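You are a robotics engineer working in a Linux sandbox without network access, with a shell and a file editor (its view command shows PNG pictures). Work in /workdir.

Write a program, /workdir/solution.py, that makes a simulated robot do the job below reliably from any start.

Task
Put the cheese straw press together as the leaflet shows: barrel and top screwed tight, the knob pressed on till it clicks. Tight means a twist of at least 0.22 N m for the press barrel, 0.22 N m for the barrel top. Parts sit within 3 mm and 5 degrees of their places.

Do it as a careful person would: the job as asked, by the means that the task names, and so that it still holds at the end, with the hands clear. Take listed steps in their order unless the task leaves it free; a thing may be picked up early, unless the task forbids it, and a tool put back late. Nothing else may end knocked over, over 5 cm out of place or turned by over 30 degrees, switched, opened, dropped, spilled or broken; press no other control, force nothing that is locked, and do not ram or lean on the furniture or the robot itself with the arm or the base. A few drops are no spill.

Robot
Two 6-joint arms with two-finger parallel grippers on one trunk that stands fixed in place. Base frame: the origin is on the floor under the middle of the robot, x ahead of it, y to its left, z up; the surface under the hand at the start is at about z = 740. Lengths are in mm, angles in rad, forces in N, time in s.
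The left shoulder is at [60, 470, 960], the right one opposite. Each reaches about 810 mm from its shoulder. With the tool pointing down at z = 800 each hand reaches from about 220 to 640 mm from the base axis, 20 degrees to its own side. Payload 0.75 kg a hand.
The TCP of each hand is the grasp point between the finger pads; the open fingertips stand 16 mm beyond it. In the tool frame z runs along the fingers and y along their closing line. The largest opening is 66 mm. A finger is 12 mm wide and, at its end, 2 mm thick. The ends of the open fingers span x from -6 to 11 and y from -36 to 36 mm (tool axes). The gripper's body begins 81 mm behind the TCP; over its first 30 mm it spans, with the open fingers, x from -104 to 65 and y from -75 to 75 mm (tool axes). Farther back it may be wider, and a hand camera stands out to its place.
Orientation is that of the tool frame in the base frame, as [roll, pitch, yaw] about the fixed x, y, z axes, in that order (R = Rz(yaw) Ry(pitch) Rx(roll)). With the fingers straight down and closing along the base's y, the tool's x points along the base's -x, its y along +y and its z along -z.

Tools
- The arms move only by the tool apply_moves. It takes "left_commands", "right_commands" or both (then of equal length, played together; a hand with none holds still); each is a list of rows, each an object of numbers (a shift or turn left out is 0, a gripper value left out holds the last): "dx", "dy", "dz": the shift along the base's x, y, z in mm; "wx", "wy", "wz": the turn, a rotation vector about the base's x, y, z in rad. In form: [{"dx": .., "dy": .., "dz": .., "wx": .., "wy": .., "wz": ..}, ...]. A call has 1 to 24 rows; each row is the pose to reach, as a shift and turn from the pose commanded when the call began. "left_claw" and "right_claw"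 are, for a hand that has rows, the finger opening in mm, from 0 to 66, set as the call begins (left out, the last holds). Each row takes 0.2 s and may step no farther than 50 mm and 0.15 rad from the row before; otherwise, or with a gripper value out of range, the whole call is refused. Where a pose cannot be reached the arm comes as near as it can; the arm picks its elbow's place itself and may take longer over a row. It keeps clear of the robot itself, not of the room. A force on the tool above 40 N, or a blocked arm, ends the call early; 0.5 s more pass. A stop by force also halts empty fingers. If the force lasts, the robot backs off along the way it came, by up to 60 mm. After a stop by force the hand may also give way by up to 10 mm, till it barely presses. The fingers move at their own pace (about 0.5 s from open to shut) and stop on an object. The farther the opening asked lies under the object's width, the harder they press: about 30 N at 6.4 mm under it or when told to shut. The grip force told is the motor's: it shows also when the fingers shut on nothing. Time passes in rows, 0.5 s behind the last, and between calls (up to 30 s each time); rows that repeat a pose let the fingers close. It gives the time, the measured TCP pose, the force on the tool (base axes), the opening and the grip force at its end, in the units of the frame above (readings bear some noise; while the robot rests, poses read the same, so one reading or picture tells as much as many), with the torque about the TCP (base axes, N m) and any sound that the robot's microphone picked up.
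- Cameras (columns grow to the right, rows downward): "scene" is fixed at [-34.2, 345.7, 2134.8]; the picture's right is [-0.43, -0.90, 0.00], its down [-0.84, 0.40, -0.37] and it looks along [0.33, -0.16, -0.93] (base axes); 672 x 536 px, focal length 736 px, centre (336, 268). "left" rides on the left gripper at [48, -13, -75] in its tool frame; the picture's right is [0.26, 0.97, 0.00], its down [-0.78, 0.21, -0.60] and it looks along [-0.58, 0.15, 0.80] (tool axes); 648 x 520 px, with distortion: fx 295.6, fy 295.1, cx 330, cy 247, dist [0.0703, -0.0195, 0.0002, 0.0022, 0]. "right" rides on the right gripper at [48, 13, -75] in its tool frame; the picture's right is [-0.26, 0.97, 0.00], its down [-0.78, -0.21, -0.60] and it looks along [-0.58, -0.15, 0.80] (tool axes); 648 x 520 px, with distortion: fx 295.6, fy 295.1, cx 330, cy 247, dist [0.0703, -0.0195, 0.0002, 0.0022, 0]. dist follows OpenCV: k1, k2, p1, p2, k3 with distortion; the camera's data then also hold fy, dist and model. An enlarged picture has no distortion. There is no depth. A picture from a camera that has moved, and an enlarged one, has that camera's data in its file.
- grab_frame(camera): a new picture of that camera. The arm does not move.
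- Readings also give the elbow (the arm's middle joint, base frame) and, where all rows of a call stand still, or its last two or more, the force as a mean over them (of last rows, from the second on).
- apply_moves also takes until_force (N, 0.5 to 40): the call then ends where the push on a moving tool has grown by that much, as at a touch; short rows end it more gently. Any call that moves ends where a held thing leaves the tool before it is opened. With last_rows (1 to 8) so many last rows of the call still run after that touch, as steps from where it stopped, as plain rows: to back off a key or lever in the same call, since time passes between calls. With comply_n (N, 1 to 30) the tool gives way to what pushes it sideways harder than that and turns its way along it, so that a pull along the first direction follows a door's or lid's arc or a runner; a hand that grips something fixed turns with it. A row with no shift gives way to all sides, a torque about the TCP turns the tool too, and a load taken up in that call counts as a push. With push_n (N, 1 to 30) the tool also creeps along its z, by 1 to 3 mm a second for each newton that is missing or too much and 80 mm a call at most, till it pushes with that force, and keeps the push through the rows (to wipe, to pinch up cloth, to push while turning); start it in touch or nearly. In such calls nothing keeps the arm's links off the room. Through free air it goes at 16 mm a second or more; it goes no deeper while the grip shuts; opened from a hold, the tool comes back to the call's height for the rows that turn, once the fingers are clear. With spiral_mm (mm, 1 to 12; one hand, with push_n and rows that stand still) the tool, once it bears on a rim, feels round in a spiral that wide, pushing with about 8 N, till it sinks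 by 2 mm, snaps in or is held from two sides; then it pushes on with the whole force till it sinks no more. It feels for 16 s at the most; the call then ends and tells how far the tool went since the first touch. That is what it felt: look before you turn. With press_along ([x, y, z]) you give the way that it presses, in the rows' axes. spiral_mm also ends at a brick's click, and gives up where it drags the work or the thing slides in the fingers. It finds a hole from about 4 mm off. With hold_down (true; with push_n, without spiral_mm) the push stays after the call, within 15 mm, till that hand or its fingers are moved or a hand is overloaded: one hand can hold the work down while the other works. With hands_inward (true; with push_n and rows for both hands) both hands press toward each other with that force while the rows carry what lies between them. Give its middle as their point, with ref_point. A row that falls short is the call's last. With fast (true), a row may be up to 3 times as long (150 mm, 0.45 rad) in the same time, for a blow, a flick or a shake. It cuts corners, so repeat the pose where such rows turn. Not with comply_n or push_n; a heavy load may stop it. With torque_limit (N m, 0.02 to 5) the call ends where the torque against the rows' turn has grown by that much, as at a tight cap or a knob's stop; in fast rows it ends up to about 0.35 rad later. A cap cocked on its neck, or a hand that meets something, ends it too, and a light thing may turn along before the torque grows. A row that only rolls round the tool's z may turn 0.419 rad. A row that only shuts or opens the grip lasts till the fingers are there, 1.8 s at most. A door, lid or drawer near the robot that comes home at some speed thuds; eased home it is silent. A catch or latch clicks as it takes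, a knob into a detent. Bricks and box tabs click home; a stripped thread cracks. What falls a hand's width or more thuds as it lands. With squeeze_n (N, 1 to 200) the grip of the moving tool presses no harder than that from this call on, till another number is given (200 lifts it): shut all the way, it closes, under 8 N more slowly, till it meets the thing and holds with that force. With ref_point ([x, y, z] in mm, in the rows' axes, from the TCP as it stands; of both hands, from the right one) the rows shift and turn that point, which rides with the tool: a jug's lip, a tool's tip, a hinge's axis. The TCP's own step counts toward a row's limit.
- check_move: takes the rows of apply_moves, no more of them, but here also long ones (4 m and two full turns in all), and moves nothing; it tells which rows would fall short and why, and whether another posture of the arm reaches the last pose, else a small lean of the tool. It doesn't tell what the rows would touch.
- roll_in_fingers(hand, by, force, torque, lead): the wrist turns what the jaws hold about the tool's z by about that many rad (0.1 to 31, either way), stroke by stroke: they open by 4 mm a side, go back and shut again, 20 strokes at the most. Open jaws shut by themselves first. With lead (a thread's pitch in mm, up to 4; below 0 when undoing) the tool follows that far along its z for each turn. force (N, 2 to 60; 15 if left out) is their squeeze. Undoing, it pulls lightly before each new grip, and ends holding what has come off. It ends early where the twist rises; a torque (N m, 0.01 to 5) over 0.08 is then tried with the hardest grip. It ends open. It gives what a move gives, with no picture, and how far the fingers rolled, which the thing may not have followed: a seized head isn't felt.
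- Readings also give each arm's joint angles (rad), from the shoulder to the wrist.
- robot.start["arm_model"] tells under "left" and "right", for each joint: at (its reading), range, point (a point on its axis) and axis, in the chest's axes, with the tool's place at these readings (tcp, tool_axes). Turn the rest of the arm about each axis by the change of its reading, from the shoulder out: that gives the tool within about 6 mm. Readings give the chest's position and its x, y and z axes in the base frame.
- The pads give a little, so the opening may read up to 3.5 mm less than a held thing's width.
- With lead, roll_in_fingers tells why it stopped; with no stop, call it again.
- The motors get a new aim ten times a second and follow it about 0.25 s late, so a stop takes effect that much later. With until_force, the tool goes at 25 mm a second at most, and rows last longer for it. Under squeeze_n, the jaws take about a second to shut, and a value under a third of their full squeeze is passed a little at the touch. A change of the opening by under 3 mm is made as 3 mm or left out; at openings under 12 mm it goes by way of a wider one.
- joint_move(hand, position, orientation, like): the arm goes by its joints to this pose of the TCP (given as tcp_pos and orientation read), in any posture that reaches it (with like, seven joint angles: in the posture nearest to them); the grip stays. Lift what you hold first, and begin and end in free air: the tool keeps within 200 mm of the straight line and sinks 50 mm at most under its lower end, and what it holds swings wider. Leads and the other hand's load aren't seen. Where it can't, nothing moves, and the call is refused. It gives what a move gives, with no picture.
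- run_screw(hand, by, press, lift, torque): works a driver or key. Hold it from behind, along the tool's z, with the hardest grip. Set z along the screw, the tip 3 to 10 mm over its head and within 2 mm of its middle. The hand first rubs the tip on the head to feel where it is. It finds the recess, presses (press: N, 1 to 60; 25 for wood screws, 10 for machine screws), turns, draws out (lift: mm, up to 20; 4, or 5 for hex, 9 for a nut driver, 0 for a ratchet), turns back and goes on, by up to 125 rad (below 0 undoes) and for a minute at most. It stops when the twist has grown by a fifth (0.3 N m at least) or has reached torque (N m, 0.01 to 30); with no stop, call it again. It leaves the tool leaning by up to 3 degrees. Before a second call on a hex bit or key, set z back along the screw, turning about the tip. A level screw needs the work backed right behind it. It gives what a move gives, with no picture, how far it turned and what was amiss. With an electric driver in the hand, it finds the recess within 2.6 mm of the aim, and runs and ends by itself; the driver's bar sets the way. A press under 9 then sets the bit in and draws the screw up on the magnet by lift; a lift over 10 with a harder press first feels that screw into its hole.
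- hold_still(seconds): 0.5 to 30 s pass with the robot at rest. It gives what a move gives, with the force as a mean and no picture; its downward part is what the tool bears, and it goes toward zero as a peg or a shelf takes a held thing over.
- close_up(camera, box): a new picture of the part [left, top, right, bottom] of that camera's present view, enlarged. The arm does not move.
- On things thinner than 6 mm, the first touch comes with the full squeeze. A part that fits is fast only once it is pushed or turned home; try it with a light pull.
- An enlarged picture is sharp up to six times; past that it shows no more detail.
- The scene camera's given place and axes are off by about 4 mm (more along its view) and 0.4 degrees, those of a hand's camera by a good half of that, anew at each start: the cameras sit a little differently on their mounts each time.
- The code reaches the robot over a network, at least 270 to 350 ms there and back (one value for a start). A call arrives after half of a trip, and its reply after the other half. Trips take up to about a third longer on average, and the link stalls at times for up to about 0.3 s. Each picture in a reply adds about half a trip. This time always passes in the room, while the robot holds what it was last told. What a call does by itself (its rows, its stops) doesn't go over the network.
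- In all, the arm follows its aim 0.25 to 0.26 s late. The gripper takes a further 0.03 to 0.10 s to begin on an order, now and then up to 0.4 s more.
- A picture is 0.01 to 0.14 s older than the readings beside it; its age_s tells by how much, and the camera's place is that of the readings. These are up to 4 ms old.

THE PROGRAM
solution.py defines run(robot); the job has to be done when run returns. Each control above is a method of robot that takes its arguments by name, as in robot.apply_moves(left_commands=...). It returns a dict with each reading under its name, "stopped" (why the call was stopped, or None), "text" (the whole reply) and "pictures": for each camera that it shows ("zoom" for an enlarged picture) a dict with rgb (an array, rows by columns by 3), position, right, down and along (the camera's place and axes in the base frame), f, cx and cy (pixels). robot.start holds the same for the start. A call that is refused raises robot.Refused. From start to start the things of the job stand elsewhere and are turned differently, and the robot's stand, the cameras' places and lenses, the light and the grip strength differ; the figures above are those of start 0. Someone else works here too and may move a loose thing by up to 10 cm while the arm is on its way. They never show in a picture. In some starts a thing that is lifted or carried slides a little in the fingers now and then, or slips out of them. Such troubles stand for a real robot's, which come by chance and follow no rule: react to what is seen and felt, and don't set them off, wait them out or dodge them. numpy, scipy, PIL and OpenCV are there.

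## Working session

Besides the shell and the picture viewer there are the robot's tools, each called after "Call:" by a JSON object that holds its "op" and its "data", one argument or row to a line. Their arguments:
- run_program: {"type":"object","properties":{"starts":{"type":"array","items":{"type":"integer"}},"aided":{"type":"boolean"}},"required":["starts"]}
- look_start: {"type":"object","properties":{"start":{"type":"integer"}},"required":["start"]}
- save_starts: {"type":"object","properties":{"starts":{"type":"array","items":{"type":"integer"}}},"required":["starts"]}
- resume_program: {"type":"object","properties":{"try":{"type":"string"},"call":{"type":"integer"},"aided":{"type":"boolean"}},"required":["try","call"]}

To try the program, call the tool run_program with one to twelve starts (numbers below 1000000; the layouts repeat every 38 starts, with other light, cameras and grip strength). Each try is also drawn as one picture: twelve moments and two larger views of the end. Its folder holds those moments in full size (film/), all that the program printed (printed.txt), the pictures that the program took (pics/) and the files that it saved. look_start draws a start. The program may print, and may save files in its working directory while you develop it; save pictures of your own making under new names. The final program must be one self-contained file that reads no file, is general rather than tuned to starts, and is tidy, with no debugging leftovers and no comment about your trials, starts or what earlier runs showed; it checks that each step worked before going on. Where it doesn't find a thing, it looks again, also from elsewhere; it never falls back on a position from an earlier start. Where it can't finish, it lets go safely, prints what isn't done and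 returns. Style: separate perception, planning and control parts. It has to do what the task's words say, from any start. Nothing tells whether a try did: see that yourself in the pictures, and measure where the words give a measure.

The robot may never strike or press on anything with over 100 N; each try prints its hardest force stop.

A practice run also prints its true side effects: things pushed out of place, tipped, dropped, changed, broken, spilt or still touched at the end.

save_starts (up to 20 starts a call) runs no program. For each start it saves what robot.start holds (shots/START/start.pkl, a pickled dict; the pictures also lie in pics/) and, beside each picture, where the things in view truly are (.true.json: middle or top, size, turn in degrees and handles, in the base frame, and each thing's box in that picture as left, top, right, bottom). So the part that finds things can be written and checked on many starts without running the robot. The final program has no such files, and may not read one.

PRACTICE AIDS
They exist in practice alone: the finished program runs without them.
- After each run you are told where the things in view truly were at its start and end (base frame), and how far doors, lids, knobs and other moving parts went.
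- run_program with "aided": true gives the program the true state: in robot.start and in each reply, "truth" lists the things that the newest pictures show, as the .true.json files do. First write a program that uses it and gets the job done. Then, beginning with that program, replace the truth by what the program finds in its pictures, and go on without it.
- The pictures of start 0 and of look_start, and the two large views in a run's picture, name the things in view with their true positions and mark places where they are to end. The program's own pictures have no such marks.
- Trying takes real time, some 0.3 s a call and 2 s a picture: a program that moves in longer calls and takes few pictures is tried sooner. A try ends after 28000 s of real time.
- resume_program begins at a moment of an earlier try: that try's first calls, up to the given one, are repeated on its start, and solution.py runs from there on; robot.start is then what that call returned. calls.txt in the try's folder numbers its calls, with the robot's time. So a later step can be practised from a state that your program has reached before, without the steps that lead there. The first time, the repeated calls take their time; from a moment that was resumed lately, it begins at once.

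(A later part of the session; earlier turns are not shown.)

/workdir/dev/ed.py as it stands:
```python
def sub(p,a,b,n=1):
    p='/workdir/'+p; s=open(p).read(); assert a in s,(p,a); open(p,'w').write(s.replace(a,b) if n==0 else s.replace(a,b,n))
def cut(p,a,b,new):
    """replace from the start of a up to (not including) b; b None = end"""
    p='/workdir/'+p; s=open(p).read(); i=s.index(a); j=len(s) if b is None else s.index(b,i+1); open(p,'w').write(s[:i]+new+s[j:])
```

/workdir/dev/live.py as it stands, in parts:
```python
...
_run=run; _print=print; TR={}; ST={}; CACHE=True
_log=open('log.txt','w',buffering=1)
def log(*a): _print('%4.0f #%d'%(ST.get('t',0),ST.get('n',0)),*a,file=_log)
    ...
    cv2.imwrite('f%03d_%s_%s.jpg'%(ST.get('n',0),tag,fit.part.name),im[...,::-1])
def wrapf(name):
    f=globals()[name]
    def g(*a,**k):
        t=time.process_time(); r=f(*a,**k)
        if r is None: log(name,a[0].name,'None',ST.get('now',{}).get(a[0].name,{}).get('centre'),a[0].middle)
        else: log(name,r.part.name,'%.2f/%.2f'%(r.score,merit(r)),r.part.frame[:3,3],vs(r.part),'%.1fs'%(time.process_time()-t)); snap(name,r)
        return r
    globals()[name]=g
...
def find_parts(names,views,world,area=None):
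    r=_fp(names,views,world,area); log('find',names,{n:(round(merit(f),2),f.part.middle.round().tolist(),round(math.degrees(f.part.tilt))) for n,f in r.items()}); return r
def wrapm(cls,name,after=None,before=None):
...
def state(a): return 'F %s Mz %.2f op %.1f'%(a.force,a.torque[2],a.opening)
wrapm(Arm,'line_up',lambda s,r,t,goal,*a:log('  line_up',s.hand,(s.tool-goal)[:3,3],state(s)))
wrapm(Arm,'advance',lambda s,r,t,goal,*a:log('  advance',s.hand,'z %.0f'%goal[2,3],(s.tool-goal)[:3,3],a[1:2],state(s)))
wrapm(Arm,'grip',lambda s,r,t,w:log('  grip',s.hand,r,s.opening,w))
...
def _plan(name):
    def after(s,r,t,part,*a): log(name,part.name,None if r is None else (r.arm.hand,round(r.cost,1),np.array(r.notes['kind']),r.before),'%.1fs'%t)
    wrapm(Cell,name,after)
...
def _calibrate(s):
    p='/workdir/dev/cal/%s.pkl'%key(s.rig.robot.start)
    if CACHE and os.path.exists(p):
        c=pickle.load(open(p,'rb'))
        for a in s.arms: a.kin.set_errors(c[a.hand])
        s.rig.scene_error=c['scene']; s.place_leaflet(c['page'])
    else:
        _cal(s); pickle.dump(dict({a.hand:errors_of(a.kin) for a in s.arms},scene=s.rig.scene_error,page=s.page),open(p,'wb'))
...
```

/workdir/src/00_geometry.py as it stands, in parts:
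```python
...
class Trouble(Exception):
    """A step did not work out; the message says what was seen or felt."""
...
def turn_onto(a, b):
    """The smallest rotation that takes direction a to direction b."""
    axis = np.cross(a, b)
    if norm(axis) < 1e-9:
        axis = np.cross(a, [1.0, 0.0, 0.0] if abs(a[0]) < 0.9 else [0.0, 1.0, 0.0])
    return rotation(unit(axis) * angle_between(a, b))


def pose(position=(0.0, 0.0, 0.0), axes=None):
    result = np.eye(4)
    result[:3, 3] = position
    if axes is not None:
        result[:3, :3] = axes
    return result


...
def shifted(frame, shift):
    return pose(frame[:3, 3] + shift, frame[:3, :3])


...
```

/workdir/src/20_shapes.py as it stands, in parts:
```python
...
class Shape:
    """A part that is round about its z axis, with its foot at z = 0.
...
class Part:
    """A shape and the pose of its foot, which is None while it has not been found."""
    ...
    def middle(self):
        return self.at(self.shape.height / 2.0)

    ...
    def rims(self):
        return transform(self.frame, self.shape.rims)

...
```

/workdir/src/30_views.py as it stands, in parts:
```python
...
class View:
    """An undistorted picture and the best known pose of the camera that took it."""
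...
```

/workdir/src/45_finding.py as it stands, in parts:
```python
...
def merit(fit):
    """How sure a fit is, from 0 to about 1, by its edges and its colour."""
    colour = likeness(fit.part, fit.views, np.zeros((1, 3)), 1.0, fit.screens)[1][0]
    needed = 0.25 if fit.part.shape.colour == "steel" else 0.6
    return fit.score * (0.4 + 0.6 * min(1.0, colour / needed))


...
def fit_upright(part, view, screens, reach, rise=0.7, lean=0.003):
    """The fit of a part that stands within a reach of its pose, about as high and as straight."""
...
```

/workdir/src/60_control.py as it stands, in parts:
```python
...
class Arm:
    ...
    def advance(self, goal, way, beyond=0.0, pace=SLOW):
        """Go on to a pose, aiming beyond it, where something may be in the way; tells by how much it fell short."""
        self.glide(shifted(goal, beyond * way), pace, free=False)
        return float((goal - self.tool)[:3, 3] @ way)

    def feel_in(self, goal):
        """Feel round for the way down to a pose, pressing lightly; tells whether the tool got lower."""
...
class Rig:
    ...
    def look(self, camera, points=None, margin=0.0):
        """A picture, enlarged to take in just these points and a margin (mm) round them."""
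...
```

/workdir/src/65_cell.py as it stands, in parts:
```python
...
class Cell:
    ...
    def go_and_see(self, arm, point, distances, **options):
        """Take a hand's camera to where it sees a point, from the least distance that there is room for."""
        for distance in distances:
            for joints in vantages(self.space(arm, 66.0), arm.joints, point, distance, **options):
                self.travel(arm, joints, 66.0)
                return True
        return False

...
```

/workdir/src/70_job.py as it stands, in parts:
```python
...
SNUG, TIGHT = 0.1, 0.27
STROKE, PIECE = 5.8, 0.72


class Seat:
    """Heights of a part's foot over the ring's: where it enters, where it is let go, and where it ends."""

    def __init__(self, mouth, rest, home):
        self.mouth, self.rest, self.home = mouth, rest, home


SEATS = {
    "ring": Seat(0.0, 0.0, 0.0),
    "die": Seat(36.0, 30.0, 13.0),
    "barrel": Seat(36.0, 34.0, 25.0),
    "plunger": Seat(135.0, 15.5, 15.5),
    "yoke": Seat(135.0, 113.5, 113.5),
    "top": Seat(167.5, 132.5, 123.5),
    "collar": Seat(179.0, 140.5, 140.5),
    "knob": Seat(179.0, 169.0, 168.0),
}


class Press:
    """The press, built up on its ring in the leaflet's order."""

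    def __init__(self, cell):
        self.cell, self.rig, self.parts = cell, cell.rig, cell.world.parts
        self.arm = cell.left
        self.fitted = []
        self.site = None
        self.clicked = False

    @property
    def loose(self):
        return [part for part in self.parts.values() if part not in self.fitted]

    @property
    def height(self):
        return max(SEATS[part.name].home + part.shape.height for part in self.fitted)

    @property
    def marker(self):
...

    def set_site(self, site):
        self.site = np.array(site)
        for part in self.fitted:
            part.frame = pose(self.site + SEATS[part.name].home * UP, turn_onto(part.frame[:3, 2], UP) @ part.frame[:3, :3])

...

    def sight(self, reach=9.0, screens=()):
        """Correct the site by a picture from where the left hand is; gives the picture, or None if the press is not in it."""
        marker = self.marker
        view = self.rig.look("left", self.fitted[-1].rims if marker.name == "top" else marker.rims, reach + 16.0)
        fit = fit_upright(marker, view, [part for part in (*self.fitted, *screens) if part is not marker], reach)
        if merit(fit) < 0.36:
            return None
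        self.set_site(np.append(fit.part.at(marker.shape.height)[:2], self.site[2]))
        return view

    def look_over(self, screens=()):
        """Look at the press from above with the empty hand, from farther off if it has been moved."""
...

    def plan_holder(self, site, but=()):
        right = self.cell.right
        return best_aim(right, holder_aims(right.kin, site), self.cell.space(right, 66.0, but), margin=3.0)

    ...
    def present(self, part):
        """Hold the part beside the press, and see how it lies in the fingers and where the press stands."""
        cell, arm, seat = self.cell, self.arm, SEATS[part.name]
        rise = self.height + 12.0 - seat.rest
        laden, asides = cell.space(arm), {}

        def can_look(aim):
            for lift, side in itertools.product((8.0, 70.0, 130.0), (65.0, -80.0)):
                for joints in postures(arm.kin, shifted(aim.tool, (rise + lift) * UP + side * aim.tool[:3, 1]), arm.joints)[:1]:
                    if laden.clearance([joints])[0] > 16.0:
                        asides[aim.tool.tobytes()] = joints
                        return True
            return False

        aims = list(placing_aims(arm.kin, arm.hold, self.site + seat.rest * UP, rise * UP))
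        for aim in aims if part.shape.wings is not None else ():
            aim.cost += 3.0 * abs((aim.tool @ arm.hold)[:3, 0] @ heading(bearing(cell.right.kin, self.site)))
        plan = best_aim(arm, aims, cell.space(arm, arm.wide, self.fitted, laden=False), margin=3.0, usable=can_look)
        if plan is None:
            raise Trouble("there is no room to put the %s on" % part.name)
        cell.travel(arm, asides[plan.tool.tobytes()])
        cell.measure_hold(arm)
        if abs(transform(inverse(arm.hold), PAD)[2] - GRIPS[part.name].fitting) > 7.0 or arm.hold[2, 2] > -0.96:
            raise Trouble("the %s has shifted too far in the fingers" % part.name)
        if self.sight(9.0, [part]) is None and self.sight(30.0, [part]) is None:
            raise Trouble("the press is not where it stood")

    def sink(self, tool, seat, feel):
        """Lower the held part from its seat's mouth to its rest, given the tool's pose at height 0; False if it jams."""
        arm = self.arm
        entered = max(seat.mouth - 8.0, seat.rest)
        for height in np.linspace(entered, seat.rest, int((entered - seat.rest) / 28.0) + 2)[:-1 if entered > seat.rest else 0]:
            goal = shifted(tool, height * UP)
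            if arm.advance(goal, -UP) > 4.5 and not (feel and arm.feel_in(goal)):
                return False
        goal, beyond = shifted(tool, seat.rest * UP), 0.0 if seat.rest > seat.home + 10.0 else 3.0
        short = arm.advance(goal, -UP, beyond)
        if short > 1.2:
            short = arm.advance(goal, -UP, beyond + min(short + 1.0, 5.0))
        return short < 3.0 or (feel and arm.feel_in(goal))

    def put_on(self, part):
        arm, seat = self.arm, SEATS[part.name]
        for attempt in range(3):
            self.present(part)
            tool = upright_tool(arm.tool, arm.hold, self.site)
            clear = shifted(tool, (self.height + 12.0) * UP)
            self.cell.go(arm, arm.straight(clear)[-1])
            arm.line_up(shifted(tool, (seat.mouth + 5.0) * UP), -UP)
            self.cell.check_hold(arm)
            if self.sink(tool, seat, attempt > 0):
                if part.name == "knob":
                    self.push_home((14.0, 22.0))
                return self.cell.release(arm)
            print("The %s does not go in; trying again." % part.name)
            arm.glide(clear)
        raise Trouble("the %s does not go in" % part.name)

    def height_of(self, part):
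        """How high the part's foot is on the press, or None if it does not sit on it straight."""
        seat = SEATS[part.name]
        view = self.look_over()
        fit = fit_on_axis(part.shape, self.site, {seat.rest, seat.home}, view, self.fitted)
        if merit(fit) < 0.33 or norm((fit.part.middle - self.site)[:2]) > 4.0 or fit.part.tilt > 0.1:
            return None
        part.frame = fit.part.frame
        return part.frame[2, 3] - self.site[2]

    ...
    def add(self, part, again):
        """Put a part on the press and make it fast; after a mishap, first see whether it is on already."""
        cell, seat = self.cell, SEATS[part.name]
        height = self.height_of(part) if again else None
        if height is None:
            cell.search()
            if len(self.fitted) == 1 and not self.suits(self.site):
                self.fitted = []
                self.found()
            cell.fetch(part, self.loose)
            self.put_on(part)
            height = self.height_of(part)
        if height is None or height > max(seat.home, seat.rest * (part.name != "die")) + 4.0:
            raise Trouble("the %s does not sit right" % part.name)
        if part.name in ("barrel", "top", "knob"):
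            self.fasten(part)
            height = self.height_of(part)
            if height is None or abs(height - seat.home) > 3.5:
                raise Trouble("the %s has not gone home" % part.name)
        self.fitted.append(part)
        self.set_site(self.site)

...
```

View /tmp/s.png

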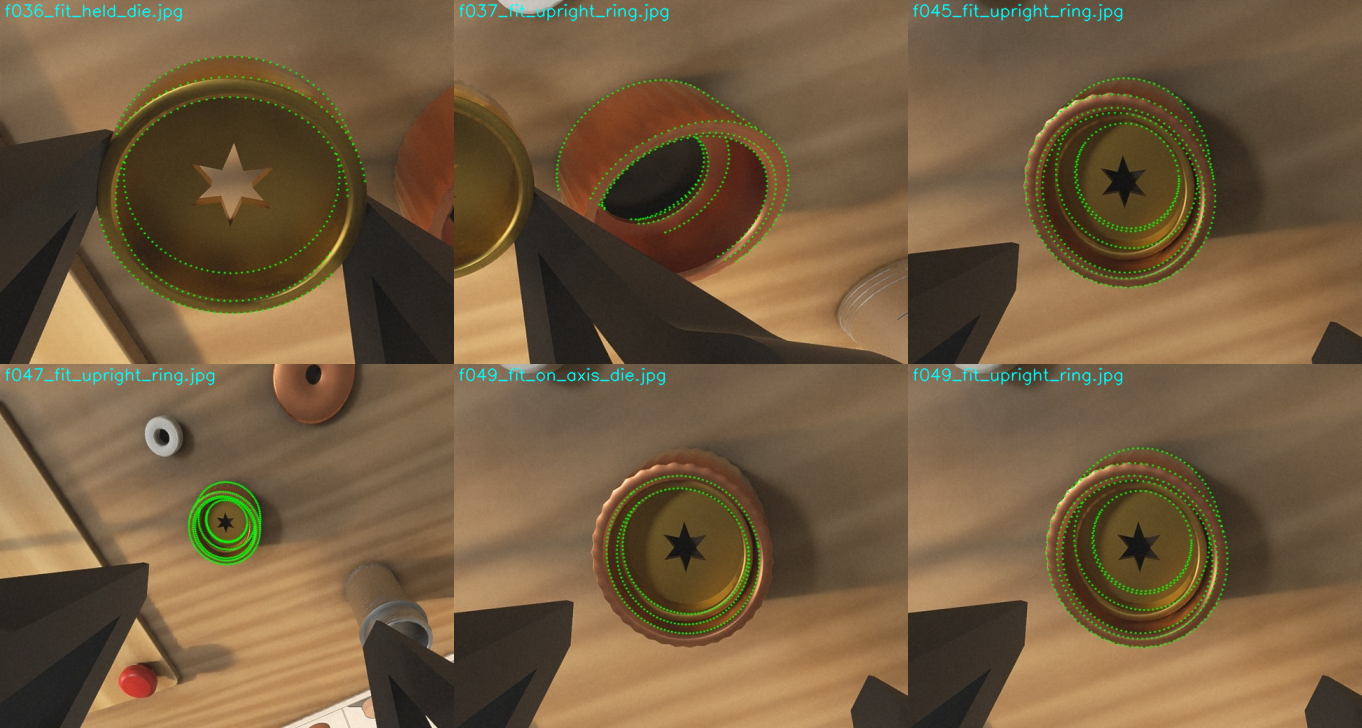

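```bash
cd /workdir && cat > /tmp/e.py <<'EOF'
import sys; sys.path.insert(0,'/workdir/dev')
from ed import *
J='src/70_job.py'
cut(J,'class Seat:','class Press:','''class Seat:
    """Heights of a part's foot over the ring's: where it enters, where it comes to rest, and where it ends.

    A part that the fingers cannot take all the way in is let go at a greater height.
    """

    def __init__(self, mouth, rest, home, let_go=None):
        self.mouth, self.rest, self.home, self.let_go = mouth, rest, home, let_go or rest


SEATS = {
    "ring": Seat(0.0, 0.0, 0.0),
    "die": Seat(36.0, 13.0, 13.0, let_go=31.0),
    "barrel": Seat(36.0, 34.0, 25.0),
    "plunger": Seat(135.0, 15.5, 15.5),
    "yoke": Seat(135.0, 113.5, 113.5),
    "top": Seat(167.5, 132.5, 123.5),
    "collar": Seat(179.0, 140.5, 140.5),
    "knob": Seat(179.0, 169.0, 168.0),
}


''')
sub(J,'rise = self.height + 12.0 - seat.rest','rise = self.height + 12.0 - seat.let_go')
sub(J,'self.site + seat.rest * UP, rise * UP','self.site + seat.let_go * UP, rise * UP')
cut(J,'    def sink(','    def put_on(','''    def sink(self, tool, seat, feel):
        """Lower the held part from its seat's mouth, given the tool's pose for height 0; False if it jams."""
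        arm = self.arm
        for height in np.arange(seat.mouth - 8.0, seat.let_go + 4.0, -30.0):
            goal = shifted(tool, height * UP)
            if arm.advance(goal, -UP) > 4.5 and not (feel and arm.feel_in(goal)):
                return False
        goal, beyond = shifted(tool, seat.let_go * UP), 2.0 * (seat.let_go == seat.rest)
        short = arm.advance(goal, -UP, beyond)
        if short > 1.8:
            short = arm.advance(goal, -UP, beyond + min(short + 1.0, 5.0))
        return short < 3.0 or (feel and arm.feel_in(goal))

''')
sub(J,'''        view = self.look_over()
        fit = fit_on_axis''','''        view = self.look_over([Part(part.shape, pose(self.site + seat.rest * UP))])
        fit = fit_on_axis''')
sub(J,'max(seat.home, seat.rest * (part.name != "die")) + 4.0','seat.rest + 4.0')
L='dev/live.py'
sub(L,"_log=open('log.txt','w',buffering=1)","_log=open('log.txt','w',buffering=1) if '/runs/' in os.getcwd() else sys.stdout")
sub(L,"""        t=time.process_time(); r=f(*a,**k)
        if r is None: log(name""","""        if _log is not sys.stdout: keep(name,a,k)
        t=time.process_time(); r=f(*a,**k)
        if _log is sys.stdout: return r
        if r is None: log(name""")
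sub(L,"def wrapf(name):","""def _vstate(v):
    d=dict(v.__dict__,_shades={},_grain={}); d['rgb']=cv2.imencode('.jpg',v.rgb,[1,97,cv2.IMWRITE_JPEG_SAMPLING_FACTOR,cv2.IMWRITE_JPEG_SAMPLING_FACTOR_444])[1]; return d
def _vset(v,d): v.__dict__.update(d); v.rgb=cv2.imdecode(d['rgb'],1)
View.__getstate__=_vstate; View.__setstate__=_vset
def _shape(n): return SHAPES[n]
Shape.__reduce__=lambda s:(_shape,(s.name,))
def keep(name,a,k):
    os.makedirs('fits',exist_ok=True); nm=a[0].name if hasattr(a[0],'name') else 'x'
    pickle.dump((name,a,k,ST.get('now')),open('fits/%03d_%s_%s.pkl'%(ST.get('n',0),name,nm),'wb'))
def wrapf(name):""")
sub(L,"{n:(round(merit(f),2),f.part.middle.round().tolist(),round(math.degrees(f.part.tilt))) for n,f in r.items()}","' '.join('%s %.2f %s %.0f;'%(n,merit(f),f.part.middle.round(),math.degrees(f.part.tilt)) for n,f in r.items())")
sub(L,"(r.arm.hand,round(r.cost,1),np.array(r.notes['kind']),r.before)","'%s %.1f %s %s'%(r.arm.hand,r.cost,np.array(r.notes['kind']),r.before)")
sub(L,"(s.tool-goal)[:3,3],a[1:2],state(s)","(s.tool-goal)[:3,3],np.array(a[1:2]),state(s)")
EOF
python /tmp/e.py
```

```text
(no output)
```

Call:
{"op": "run_program", "data": {
  "starts": [0],
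  "aided": true
}}

```text
start 0: the program ran to its end; ended at 584 s after 287 calls; force stops 0; side effects: none; picture: runs/025_start0/film.png
truly, at the start (base frame, mm): press foot ring middle [461.0, 154.0, 758.0], turned -87.0 degrees; star die middle [545.0, 423.0, 756.0], turned -83.0 degrees; plunger middle [382.0, -104.0, 832.0], turned -62.0 degrees; finger yoke middle [393.0, 593.0, 755.0], turned 165.0 degrees; stop collar middle [383.0, 134.0, 749.0], turned -165.0 degrees; press barrel middle [573.0, 252.0, 795.0], turned -56.0 degrees; barrel top middle [392.0, 252.0, 748.0], turned 139.0 degrees; palm knob middle [569.0, -10.0, 765.0], turned -165.0 degrees; maple board middle [450.0, -100.0, 745.0], turned -92.0 degrees; maple board middle [459.0, 514.0, 745.0], turned -74.0 degrees; leaflet middle [800.0, 235.0, 873.0], turned -81.0 degrees
truly, at the end (base frame, mm): press foot ring middle [459.0, 158.0, 758.0], turned 168.0 degrees; star die middle [459.0, 158.0, 759.0], turned 142.0 degrees; plunger middle [459.0, 158.0, 837.0], turned 39.0 degrees; finger yoke middle [459.0, 158.0, 858.0], turned 143.0 degrees; stop collar middle [383.0, 134.0, 749.0], turned -165.0 degrees; press barrel middle [459.0, 158.0, 820.0], turned 176.0 degrees; barrel top middle [459.0, 158.0, 880.0], turned -8.0 degrees; palm knob middle [569.0, -10.0, 765.0], turned -165.0 degrees; maple board middle [459.0, 514.0, 745.0], turned -74.0 degrees
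  59 The ring is in place.
  91 The die is in place.
 275 The barrel is tight: 0.32 N m.
 284 The barrel is in place.
 368 The plunger is in place.
 401 The yoke is in place.
 455 Trouble with the top: the press is not to be seen where it stood.
 474 Trouble with the top: the press is not to be seen where it stood.
 495 Trouble with the top: the press is not to be seen where it stood.
 514 Trouble with the top: the press is not to be seen where it stood.
 534 Trouble with the top: the press is not to be seen where it stood.
 555 Trouble with the top: the press is not to be seen where it stood.
 575 Trouble with the top: the press is not to be seen where it stood.
 575 Stopping: the top could not be put on.  Not done: top, collar, knob.
 584 cpu 27 calls 287
```

```bash
cd /workdir/runs/025_start0 && awk '$1<460' log.txt | cut -c1-150 | grep -v "twist 0.7\|twist 1.4\|twist 2.2\|twist 3.6\|twist 4.3"
```

```text
  45 #25 find ['ring', 'die', 'barrel', 'plunger', 'yoke', 'top', 'collar', 'knob'] collar 0.74 [381. 133. 748.] 1; knob 0.68 [567. -11. 764.] 1; plun
  59 #27 refit ring 0.63/0.63 [459.  153.8 739. ] err [-2.1 -0.2 -1. ] tilt 0.3/0 0.2s
  59 #27 >>> The ring is in place.
  59 #27 plan_fitting_grasp die left 0.4 [ 0. 14.  0.] [ 0.1  0.6  1.4  0.1  1.1 -0.1] 0.0s
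  63 #29 refit die 0.69/0.69 [544.2 422.4 749. ] err [-0.9 -0.6 -1. ] tilt 1.0/0 0.2s
  63 #29 plan_fitting_grasp die left 0.2 [ 0. 14.  0.] [ 0.1  0.6  1.4  0.1  1.1 -0.1] 0.0s
  66 #30   line_up left [ 0.7  0.1 -0.3] F [1.4 0.3 1.5] Mz 0.00 op 66.0
  68 #31   advance left z 772 [-0.9  0.  -0.6] [] F [1.  0.  1.6] Mz 0.04 op 66.0
  70 #32   grip left True 46.3 47.6
  77 #35 fit_held die 0.72/0.72 [409.   91.3 793.6] err [-3.  -0.7 -1.4] tilt 0.2/1 0.0s
  77 #35   hold left [-1.  -0.4 13.8] lean 0.2
  77 #36 fit_upright ring 0.64/0.64 [459.1 154.  738.3] err [-1.9  0.  -1.7] tilt 0.1/0 0.0s
  84 #39   line_up left [-0.7  0.2 -1.7] F [-1.1  0.8  0.7] Mz 0.01 op 46.3
  86 #40   advance left z 793 [-0.2  0.2 -0.4] [0.] F [ 1.1 -0.7  7.8] Mz -0.08 op 46.3
  91 #44 fit_upright ring 0.60/0.60 [457.9 152.4 738.6] err [-2.1 -0.6 -1.4] tilt 0.1/0 0.0s
  91 #44 fit_on_axis die 0.52/0.52 [456.2 153.8 755.9] err [-3.9  1.2  2.9] tilt 3.4/0 0.0s
  91 #44 >>> The die is in place.
  91 #44 plan_fitting_grasp barrel left 0.3 [  0. 100.   0.] [ 0.4  0.8  0.8  0.1  1.5 -0.1] 0.0s
  95 #46 refit barrel 0.71/0.71 [571.6 251.5 738.1] err [-1.5 -0.4 -1.9] tilt 0.2/0 0.3s
  95 #46 plan_fitting_grasp barrel left 0.1 [  0. 100.   0.] [ 0.4  0.8  0.8  0.1  1.5 -0.1] 0.0s
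  98 #47   line_up left [-0.3  0.5  0.5] F [ 1.1 -0.2  1.4] Mz -0.03 op 66.0
 100 #48   advance left z 847 [ 0.1  0.4 -0.7] [] F [ 0.5 -0.1  1.3] Mz -0.01 op 66.0
 102 #49   grip left True 46.8 48.2
 106 #52 fit_held barrel 0.62/0.62 [497.5 203.2 794.2] err [-1.3 -0.4 -1.8] tilt 0.5/1 0.0s
 106 #52   hold left [-0.  -0.6 98.6] lean 0.7
 106 #53 fit_upright ring 0.60/0.60 [457.7 152.4 738.8] err [-2.3 -0.6 -1.2] tilt 0.0/0 0.1s
 112 #55   line_up left [-0.2  0.6 -1. ] F [ 1.  -0.4  0.1] Mz 0.00 op 46.8
 113 #56   advance left z 881 [-0.1  0.3 -0.7] [2.] F [ 0.4 -0.1  3. ] Mz 0.01 op 46.8
 122 #60 fit_upright ring 0.63/0.63 [459.  151.9 739.2] err [-1.  -1.1 -0.8] tilt 0.0/0 0.0s
 122 #60 fit_on_axis barrel 0.71/0.71 [458.6 152.  773. ] err [-0.1 -1.2 -1. ] tilt 1.4/0 0.0s
 133 #63   line_up left [-0.   0.3 -0.2] F [ 0.8 -0.6  1.5] Mz -0.01 op 63.8
 135 #64   grip left True 46.9 48.2
 145 #68   twist 2.9 push 16 -> 0.08 [-0.9  4.9 -3.6] F [-2.6  5.3  8.2] Mz 0.08 op 46.1
 153 #71   twist 5.0 push 16 -> 0.04 [ 0.3  1.4 -4.8] F [ 5.6 -3.5  5.7] Mz 0.04 op 46.1
 156 #72   twist 5.8 push 16 -> 0.06 [-2.9 -0.1 -5.1] F [ 3.  -3.2 10.5] Mz 0.06 op 46.0
 158 #73   twist 5.9 push 0 -> 0.03 [-0.8  1.1 -4.9] F [-1.2  0.8  0.2] Mz 0.03 op 46.1
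 159 #75 fit_upright barrel 0.61/0.61 [453.5 155.  770.4] err [-3.4 -0.1 -0.6] tilt 1.2/0 0.0s
 176 #80   line_up left [-0.4 -0.8 -1. ] F [-0.1 -0.1  1.5] Mz 0.04 op 66.0
 178 #81   grip left True 47.5 48.2
 188 #85   twist 2.9 push 16 -> 0.03 [-2.2  1.9 -2.8] F [-0.9  0.2  1.9] Mz 0.03 op 47.5
 196 #88   twist 5.0 push 16 -> 0.01 [-0.9  1.3 -3.9] F [-0.7  1.7 10.2] Mz 0.01 op 47.3
 199 #89   twist 5.8 push 16 -> 0.03 [-0.8  1.1 -4.3] F [-2.5  2.6  9.9] Mz 0.03 op 47.3
 201 #90   twist 5.9 push 0 -> 0.07 [ 1.2 -0.6 -1.6] F [-1.4  1.1 -4.9] Mz 0.07 op 47.3
 202 #92 fit_upright barrel 0.60/0.60 [455.3 153.7 767.6] err [-3.8 -0.4 -1.4] tilt 1.0/0 0.0s
 217 #96   line_up left [ 0.2 -0.7 -0.8] F [ 0.7 -0.9  1.5] Mz -0.04 op 66.0
 219 #97   grip left True 47.3 48.2
 229 #101   twist 2.9 push 16 -> 0.03 [-2.7  1.5 -3.3] F [ 0.  -0.4  8.3] Mz 0.03 op 46.7
 237 #104   twist 5.0 push 16 -> -0.02 [-1.6  1.3 -4. ] F [ 2.1 -1.1  9. ] Mz -0.02 op 46.7
 240 #105   twist 5.8 push 16 -> 0.07 [-1.8  1.5 -4.4] F [ 0.4  0.3 13.5] Mz 0.07 op 46.7
 242 #106   twist 5.9 push 0 -> 0.00 [-0.3  0.6 -2.7] F [-3.3  2.9  0.2] Mz 0.00 op 46.7
 243 #108 fit_upright barrel 0.62/0.62 [456.1 154.6 765.2] err [-3.2 -0.5 -0.8] tilt 0.8/0 0.0s
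 258 #112   line_up left [-0.7  0.8 -0.4] F [ 0.7 -0.8  1.4] Mz -0.03 op 65.7
 260 #113   grip left True 46.7 48.2
 270 #117   twist 2.9 push 16 -> 0.18 [-1.9  0.7 -2.8] F [-0.1 -0.9 13.3] Mz 0.18 op 46.5
 272 #118   twist 3.2 push 28 -> 0.32 [-2.5  1.9 -3.4] F [-0.8  0.4 22.9] Mz 0.32 op 46.7
 274 #119   twist 3.4 push 0 -> 0.03 [-0.3 -0.  -0.9] F [-2.   1.7  0.1] Mz 0.03 op 46.7
 275 #121 fit_upright barrel 0.59/0.59 [456.  156.5 762.9] err [-3.4 -0.6 -2.1] tilt 0.6/0 0.0s
 275 #121 >>> The barrel is tight: 0.32 N m.
 284 #124 fit_upright ring 0.62/0.62 [458.6 155.5 738.9] err [-1.4 -1.4 -1.1] tilt 0.1/0 0.0s
 284 #124 fit_on_axis barrel 0.68/0.68 [458.2 155.6 764.1] err [-0.9 -1.3 -0.9] tilt 0.9/0 0.0s
 284 #124 >>> The barrel is in place.
 284 #124 plan_fitting_grasp plunger None 0.0s
 284 #124 plan_moving_grasp plunger right 1.1 [  0. 130.   0.] [0.8 0.5 1.2 0.  1.4 0.1] 0.2s
 296 #127 refit plunger 0.78/0.78 [ 379.5 -105.   749.3] err [-2.5 -0.7 -0.7] tilt 0.2/0 0.7s
 296 #127 plan_moving_grasp plunger right 0.1 [  0. 130.   0.] [0.8 0.5 1.2 0.  1.4 0. ] 0.2s
 301 #129   line_up right [-0.1 -0.2  0.6] F [0.6 0.  1.9] Mz 0.02 op 26.0
 304 #130   advance right z 888 [ 1.3 -1.2  0.6] [] F [0.7 0.9 1.9] Mz 0.03 op 26.0
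 305 #131   grip right True 8.7 10.0
 307 #132 stand
 307 #133 fit_held plunger 0.72/0.72 [ 379.6 -107.   795.1] err [-2.6 -0.9 -0.9] tilt 0.6/1 0.0s
 307 #133   hold right [ -0.7   1.  130. ] lean 0.4
 312 #135 fit_held plunger 0.64/0.64 [283.3  63.  782.6] err [-1.4  0.1 -0.4] tilt 1.2/1 0.0s
 312 #135   hold right [ -0.6   2.3 129.9] lean 1.1
 314 #136   line_up right [-0.5 -1.3 -1. ] F [ 4.8 11.2 -0.3] Mz 0.02 op 8.7
 316 #137   advance right z 878 [ 0.   0.5 -0.1] [1.5] F [0.5 1.6 7.7] Mz -0.02 op 8.7
 320 #139 plan_fitting_grasp plunger left 1.1 [  0. 130.   0.] [ 1.   0.4  1.4  0.1  1.3 -0.1] 0.0s
 333 #143 refit plunger 0.78/0.78 [280.8  65.5 739.1] err [-3.2 -0.2 -0.9] tilt 0.2/0 0.4s
 333 #143 plan_fitting_grasp plunger left 0.2 [  0. 130.   0.] [ 1.   0.4  1.4  0.1  1.3 -0.1] 0.0s
 336 #144   line_up left [0.2 0.2 0.1] F [ 0.6 -0.5  2.2] Mz -0.02 op 25.7
 338 #145   advance left z 878 [-0.2  1.2 -1.6] [] F [ 0.2 -0.4  1.8] Mz 0.02 op 25.7
 340 #146   grip left True 8.8 10.0
 346 #149 fit_held plunger 0.79/0.79 [497.  204.  893.1] err [-2.4 -0.5  0.1] tilt 0.6/1 0.0s
 346 #149   hold left [ -1.9  -0.4 127.9] lean 0.4
 346 #150 fit_upright barrel 0.69/0.69 [457.1 156.2 762.4] err [-2.9 -0.8 -2.6] tilt 0.1/0 0.0s
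 351 #152   line_up left [ 0.2  0.  -1.2] F [ 7.3 -4.9  1.4] Mz -0.02 op 8.8
 353 #153   advance left z 1003 [-0.4 -0.7 -1.8] [] F [ 6.6 -5.2  1.6] Mz 0.03 op 8.8
 355 #154   advance left z 973 [-0.1 -0.6  0.4] [] F [ 6.1 -4.6  0.7] Mz 0.00 op 8.8
 358 #155   advance left z 943 [-0.4  0.1 -1.1] [] F [ 0.7 -0.4  1.2] Mz 0.01 op 8.8
 360 #156   advance left z 913 [-0.1 -0.  -1.3] [] F [ 0.7 -0.7  1.5] Mz 0.02 op 8.8
 362 #157   advance left z 891 [-0.  -0.3  0.4] [2.] F [ 1.5 -0.6 11.2] Mz -0.03 op 8.8
 368 #161 fit_upright barrel 0.64/0.64 [457.5 156.  762.9] err [-2.5 -0.9 -2.1] tilt 0.0/0 0.0s
 368 #161 fit_on_axis plunger 0.71/0.41 [456.8 156.9 756.1] err [-3.2  0.1  1.1] tilt 0.1/0 0.0s
 368 #161 >>> The plunger is in place.
 368 #161 plan_fitting_grasp yoke left 1.0 [0.  9.5 0. ] [-0.4  0.3  2.   0.1  0.8 -0.7] 0.0s
 373 #163 refit yoke 0.59/0.59 [392.8 593.7 748.6] err [-0.2  0.7 -1.4] tilt 0.3/0 0.3s
 373 #163 plan_fitting_grasp yoke left 0.2 [0.  9.5 0. ] [-0.4  0.3  2.   0.1  0.8 -0.7] 0.0s
 376 #164   line_up left [ 0.7  0.5 -0.4] F [0.8 0.5 1.6] Mz 0.03 op 65.8
 378 #165   advance left z 767 [ 1.4 -0.1  0.6] [] F [ 1.  -0.   1.4] Mz -0.02 op 65.8
 380 #166   grip left True 58.9 59.8
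 386 #169 fit_held yoke 0.69/0.69 [497.9 209.1 938.1] err [-2.1  0.1  0.1] tilt 0.2/0 0.0s
 386 #169   hold left [-1.1  0.4  9.8] lean 0.3
 386 #170 fit_upright barrel 0.67/0.67 [457.2 156.1 763.1] err [-2.8 -0.8 -1.9] tilt 0.1/0 0.0s
 392 #172   line_up left [-0.7 -0.  -0.7] F [ 0.5 -0.4  1.9] Mz 0.01 op 58.9
 394 #173   advance left z 885 [-0.5  0.1 -1.1] [] F [ 1.2 -1.6  1.5] Mz 0.02 op 58.9
 396 #174   advance left z 871 [-0.  -0.2 -0.3] [2.] F [ 0.9 -0.4  6.5] Mz -0.05 op 58.9
 401 #178 fit_upright barrel 0.68/0.68 [457.1 156.5 763.6] err [-2.8 -0.5 -1.4] tilt 0.0/0 0.0s
 401 #178 fit_on_axis yoke 0.59/0.59 [457.  156.4 852. ] err [-1.8 -0.6 -1. ] tilt 2.2/0 0.1s
 401 #178 >>> The yoke is in place.
 401 #178 plan_fitting_grasp top left 1.0 [ 0. 14.  0.] [0.5 0.4 1.9 0.1 0.9 2.8] 0.0s
 410 #181 refit top 0.67/0.67 [389.6 252.4 738.9] err [-2.3  0.3 -0.6] tilt 1.4/0 0.2s
 410 #181 plan_fitting_grasp top left 0.4 [ 0. 14.  0.] [0.5 0.4 1.9 0.1 0.9 2.8] 0.0s
 413 #182   line_up left [ 0.8 -0.3  0.5] F [ 1.1 -0.2  1.6] Mz 0.00 op 66.0
 415 #183   advance left z 762 [ 0.6 -0.1  1. ] [] F [ 1.  -0.3  1.4] Mz -0.06 op 66.0
 417 #184   grip left True 56.9 58.0
 426 #188 fit_held top 0.64/0.64 [473.5 218.8 936.1] err [-1.3 -0.2 -1.4] tilt 1.0/2 0.0s
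 426 #188   hold left [ 1.1  0.2 15.4] lean 0.6
 426 #189 fit_upright barrel 0.58/0.58 [456.9 157.3 764. ] err [-3.1  0.4 -1. ] tilt 0.0/0 0.0s
 432 #191   line_up left [-0.1  0.7 -0.8] F [ 0.  -0.7  0.9] Mz -0.03 op 56.9
 434 #192   advance left z 923 [-0.8  0.3 -2. ] [] F [ 0.2 -0.1  1.4] Mz -0.01 op 56.9
 436 #193   advance left z 896 [-0.1  0.  -1.4] [2.] F [ 0.8 -1.   7.9] Mz -0.08 op 56.8
 442 #197 fit_upright barrel 0.15/0.15 [450.9 150.8 763.9] err [-8.1 -7.2 -1.1] tilt 0.0/0 0.0s
 445 #199 fit_upright barrel 0.21/0.21 [448.4 160.6 764.1] err [-10.6   2.6  -0.9] tilt 0.0/0 0.0s
 448 #201 fit_upright barrel 0.06/0.06 [410.6 112.  764. ] err [-48.4 -46.   -1. ] tilt 0.0/0 0.0s
 451 #203 fit_upright barrel 0.43/0.43 [453.6 158.8 764. ] err [-5.4  0.8 -1. ] tilt 0.0/0 0.1s
 455 #205 fit_upright barrel 0.08/0.08 [442.1 147.  764.1] err [-16.9 -11.1  -0.9] tilt 0.0/0 0.0s
 455 #205 >>> Trouble with the top: the press is not to be seen where it stood.
 455 #205 recover
```

```bash
cd /workdir && cat > /tmp/e.py <<'EOF'
import sys; sys.path.insert(0,'/workdir/dev')
from ed import *
J='src/70_job.py'
cut(J,'    @property\n    def marker','    def set_site','')
cut(J,'    def sight(','    def plan_holder','''    def stacks(self, newest):
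        """The ways the press may look while it is not known whether its newest part is on, and how far."""
        if newest is None:
            return [self.fitted]
        seat, axes = SEATS[newest.name], np.eye(3) if newest.frame is None else turn_onto(newest.frame[:3, 2], UP) @ newest.frame[:3, :3]
        return [self.fitted] + [self.fitted + [Part(newest.shape, pose(self.site + height * UP, axes))]
                                for height in {seat.rest, seat.home}]

    def sight(self, reach, newest=None):
        """Correct the site by a picture from where the left hand is; gives the picture, or None if the press is not in it."""
        stacks, fits = self.stacks(newest), []
        markers = [[part for part in stack if part.name in MARKERS][-1] for stack in stacks]
        view = self.rig.look("left", np.vstack([part.rims for part in (markers[0], stacks[-1][-1])]), reach + 8.0)
        for stack, marker in zip(stacks, markers):
            screens = [part for part in (*stack, self.arm.held) if part is not marker and part is not None]
            fits.append(fit_upright(marker, view, screens, reach))
        fit = max(fits, key=merit)
        if merit(fit) < 0.4:
            return None
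        self.set_site(np.append(fit.part.at(fit.part.shape.height)[:2], self.site[2]))
        return view

    def look_over(self, newest=None):
        """Look at the press from above with the empty hand, from farther off if it has been moved."""
        height = max(part.rims[:, 2].max() for part in self.stacks(newest)[-1] if part.name != "plunger") - self.site[2]
        for distance, reach in ((170.0, 9.0), (330.0, 125.0), (260.0, 40.0), (400.0, 125.0)):
            if not self.cell.go_and_see(self.arm, self.site + height * UP, (distance, distance + 60.0)):
                continue
            view = self.sight(reach, newest)
            if view is not None and reach > 20.0:
                self.cell.go_and_see(self.arm, self.site + height * UP, (170.0, 230.0))
                view = self.sight(12.0, newest)
            if view is not None:
                return view
        raise Trouble("the press is not to be seen where it stood")

''')
sub(J,'if self.sight(9.0, [part]) is None and self.sight(30.0, [part]) is None:','if self.sight(9.0) is None and self.sight(30.0) is None:')
sub(J,'self.look_over([Part(part.shape, pose(self.site + seat.rest * UP))])','self.look_over(part)')
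sub(J,'STROKE, PIECE = 5.8, 0.72\n','STROKE, PIECE = 5.8, 0.72\nMARKERS = ("ring", "barrel", "top")\n')
EOF
python /tmp/e.py
```

```text
(no output)
```

Call:
{"op": "run_program", "data": {
  "starts": [0,1,2,6],
  "aided": true
}}

```text
start 0: the program ran to its end; ended at 808 s after 365 calls; force stops 0; side effects: none; picture: runs/026_start0/film.png
truly, at the start (base frame, mm): press foot ring middle [461.0, 154.0, 758.0], turned -87.0 degrees; star die middle [545.0, 423.0, 756.0], turned -83.0 degrees; plunger middle [382.0, -104.0, 832.0], turned -62.0 degrees; finger yoke middle [393.0, 593.0, 755.0], turned 165.0 degrees; stop collar middle [383.0, 134.0, 749.0], turned -165.0 degrees; press barrel middle [573.0, 252.0, 795.0], turned -56.0 degrees; barrel top middle [392.0, 252.0, 748.0], turned 139.0 degrees; palm knob middle [569.0, -10.0, 765.0], turned -165.0 degrees; maple board middle [450.0, -100.0, 745.0], turned -92.0 degrees; maple board middle [459.0, 514.0, 745.0], turned -74.0 degrees; leaflet middle [800.0, 235.0, 873.0], turned -81.0 degrees
truly, at the end (base frame, mm): press foot ring middle [460.0, 162.0, 758.0], turned -169.0 degrees; star die middle [461.0, 162.0, 759.0], turned 162.0 degrees; finger yoke middle [460.0, 163.0, 858.0], turned 137.0 degrees; stop collar middle [460.0, 162.0, 889.0], turned -126.0 degrees; press barrel middle [460.0, 162.0, 820.0], turned -160.0 degrees; barrel top middle [460.0, 162.0, 871.0], turned -166.0 degrees; palm knob middle [460.0, 162.0, 923.0], turned -122.0 degrees; maple board middle [459.0, 514.0, 745.0], turned -74.0 degrees
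  59 The ring is in place.
  92 Trouble with the die: the die does not sit right.
  99 Trouble with the die: the die does not sit right.
 105 The die is in place.
 287 The barrel is tight: 0.31 N m.
 292 The barrel is in place.
 375 The plunger is in place.
 409 The yoke is in place.
 623 The top is tight: 0.49 N m.
 642 The top is in place.
 706 The collar is in place.
 803 The knob is in place.
 803 The press is put together.
 808 cpu 29 calls 365

start 1: the program ran to its end; ended at 224 s after 108 calls; force stops 0; side effects: press die is still touched; picture: runs/026_start1/film.png
truly, at the start (base frame, mm): press foot ring middle [491.0, 119.0, 758.0], turned -80.0 degrees; star die middle [445.0, 43.0, 746.0], turned -83.0 degrees; plunger middle [619.0, -193.0, 822.0], turned -167.0 degrees; finger yoke middle [334.0, 137.0, 745.0], turned -160.0 degrees; stop collar middle [306.0, -229.0, 759.0], turned -71.0 degrees; press barrel middle [570.0, 495.0, 805.0], turned 132.0 degrees; barrel top middle [370.0, -117.0, 758.0], turned 59.0 degrees; palm knob middle [586.0, 48.0, 755.0], turned 43.0 degrees; maple board middle [441.0, -162.0, 745.0], turned -85.0 degrees
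truly, at the end (base frame, mm): press foot ring middle [303.0, 12.0, 758.0], turned -103.0 degrees; star die middle [203.0, -666.0, 1069.0], turned -8.0 degrees; plunger middle [619.0, -193.0, 822.0], turned -167.0 degrees; finger yoke middle [334.0, 137.0, 745.0], turned -160.0 degrees; stop collar middle [306.0, -229.0, 759.0], turned -71.0 degrees; press barrel middle [570.0, 495.0, 805.0], turned 132.0 degrees; barrel top middle [370.0, -117.0, 758.0], turned 59.0 degrees; palm knob middle [586.0, 48.0, 755.0], turned 43.0 degrees; maple board middle [470.0, 467.0, 745.0], turned -85.0 degrees
  93 The ring is in place.
 103 Trouble with the die: the fingers shut to 0 mm on the die.
 178 Trouble with the die: there is no way to stand the die up.
 184 Trouble with the die: there is no place to lay the die down.
 190 Trouble with the die: there is no place to lay the die down.
 196 Trouble with the die: there is no place to lay the die down.
 201 Trouble with the die: there is no place to lay the die down.
 207 Trouble with the die: there is no place to lay the die down.
 207 Stopping: the die could not be put on.  Not done: die, barrel, plunger, yoke, top, collar, knob.
 223 cpu 23 calls 108

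start 2: the program ran to its end; ended at 797 s after 350 calls; force stops 0; side effects: none; picture: runs/026_start2/film.png
truly, at the start (base frame, mm): press foot ring middle [534.0, 206.0, 758.0], turned -104.0 degrees; star die middle [377.0, 172.0, 746.0], turned -8.0 degrees; plunger middle [541.0, -223.0, 832.0], turned -149.0 degrees; finger yoke middle [376.0, 312.0, 745.0], turned 147.0 degrees; stop collar middle [311.0, -107.0, 759.0], turned 122.0 degrees; press barrel middle [609.0, 396.0, 805.0], turned 44.0 degrees; barrel top middle [593.0, 94.0, 748.0], turned 69.0 degrees; palm knob middle [369.0, 18.0, 765.0], turned -80.0 degrees; maple board middle [458.0, -104.0, 745.0], turned -93.0 degrees
truly, at the end (base frame, mm): press foot ring middle [440.0, 122.0, 758.0], turned 163.0 degrees; star die middle [439.0, 121.0, 759.0], turned -83.0 degrees; plunger middle [440.0, 121.0, 837.0], turned -106.0 degrees; finger yoke middle [440.0, 122.0, 858.0], turned 151.0 degrees; stop collar middle [440.0, 122.0, 889.0], turned -66.0 degrees; press barrel middle [440.0, 122.0, 820.0], turned -75.0 degrees; barrel top middle [440.0, 122.0, 871.0], turned -85.0 degrees; palm knob middle [440.0, 121.0, 923.0], turned -66.0 degrees; maple board middle [509.0, 448.0, 745.0], turned -106.0 degrees
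  87 The ring is in place.
 116 The die is in place.
 297 The barrel is tight: 0.34 N m.
 302 The barrel is in place.
 386 The plunger is in place.
 420 The yoke is in place.
 659 The top is tight: 0.54 N m.
 678 The top is in place.
 750 The collar is in place.
 791 The knob is in place.
 791 The press is put together.
 797 cpu 30 calls 350

start 6: the program ran to its end; ended at 997 s after 570 calls; force stops 0; side effects: none; picture: runs/026_start6/film.png
truly, at the start (base frame, mm): press foot ring middle [496.0, 293.0, 758.0], turned -104.0 degrees; star die middle [440.0, 498.0, 756.0], turned 133.0 degrees; plunger middle [490.0, 191.0, 822.0], turned -107.0 degrees; finger yoke middle [321.0, 659.0, 755.0], turned 7.0 degrees; stop collar middle [534.0, 86.0, 759.0], turned 91.0 degrees; press barrel middle [328.0, 396.0, 795.0], turned -73.0 degrees; barrel top middle [532.0, -36.0, 758.0], turned 45.0 degrees; palm knob middle [385.0, 224.0, 755.0], turned -39.0 degrees; maple board middle [437.0, -9.0, 745.0], turned -90.0 degrees
truly, at the end (base frame, mm): press foot ring middle [290.0, 174.0, 758.0], turned -133.0 degrees; star die middle [440.0, 498.0, 756.0], turned 133.0 degrees; plunger middle [490.0, 191.0, 822.0], turned -107.0 degrees; stop collar middle [534.0, 86.0, 759.0], turned 91.0 degrees; press barrel middle [358.0, 357.0, 795.0], turned -57.0 degrees; barrel top middle [532.0, -36.0, 758.0], turned 45.0 degrees; palm knob middle [385.0, 224.0, 755.0], turned -39.0 degrees; maple board middle [410.0, 591.0, 745.0], turned -92.0 degrees
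  90 The ring is in place.
 206 Trouble with the die: the die cannot be taken from above.
 343 Trouble with the die: the die cannot be taken from above.
 478 Trouble with the die: the die cannot be taken from above.
 606 Trouble with the die: the die cannot be taken from above.
 732 Trouble with the die: the die cannot be taken from above.
 861 Trouble with the die: the die cannot be taken from above.
 988 Trouble with the die: the die cannot be taken from above.
 988 Stopping: the die could not be put on.  Not done: die, barrel, plunger, yoke, top, collar, knob.
 996 cpu 59 calls 570
```

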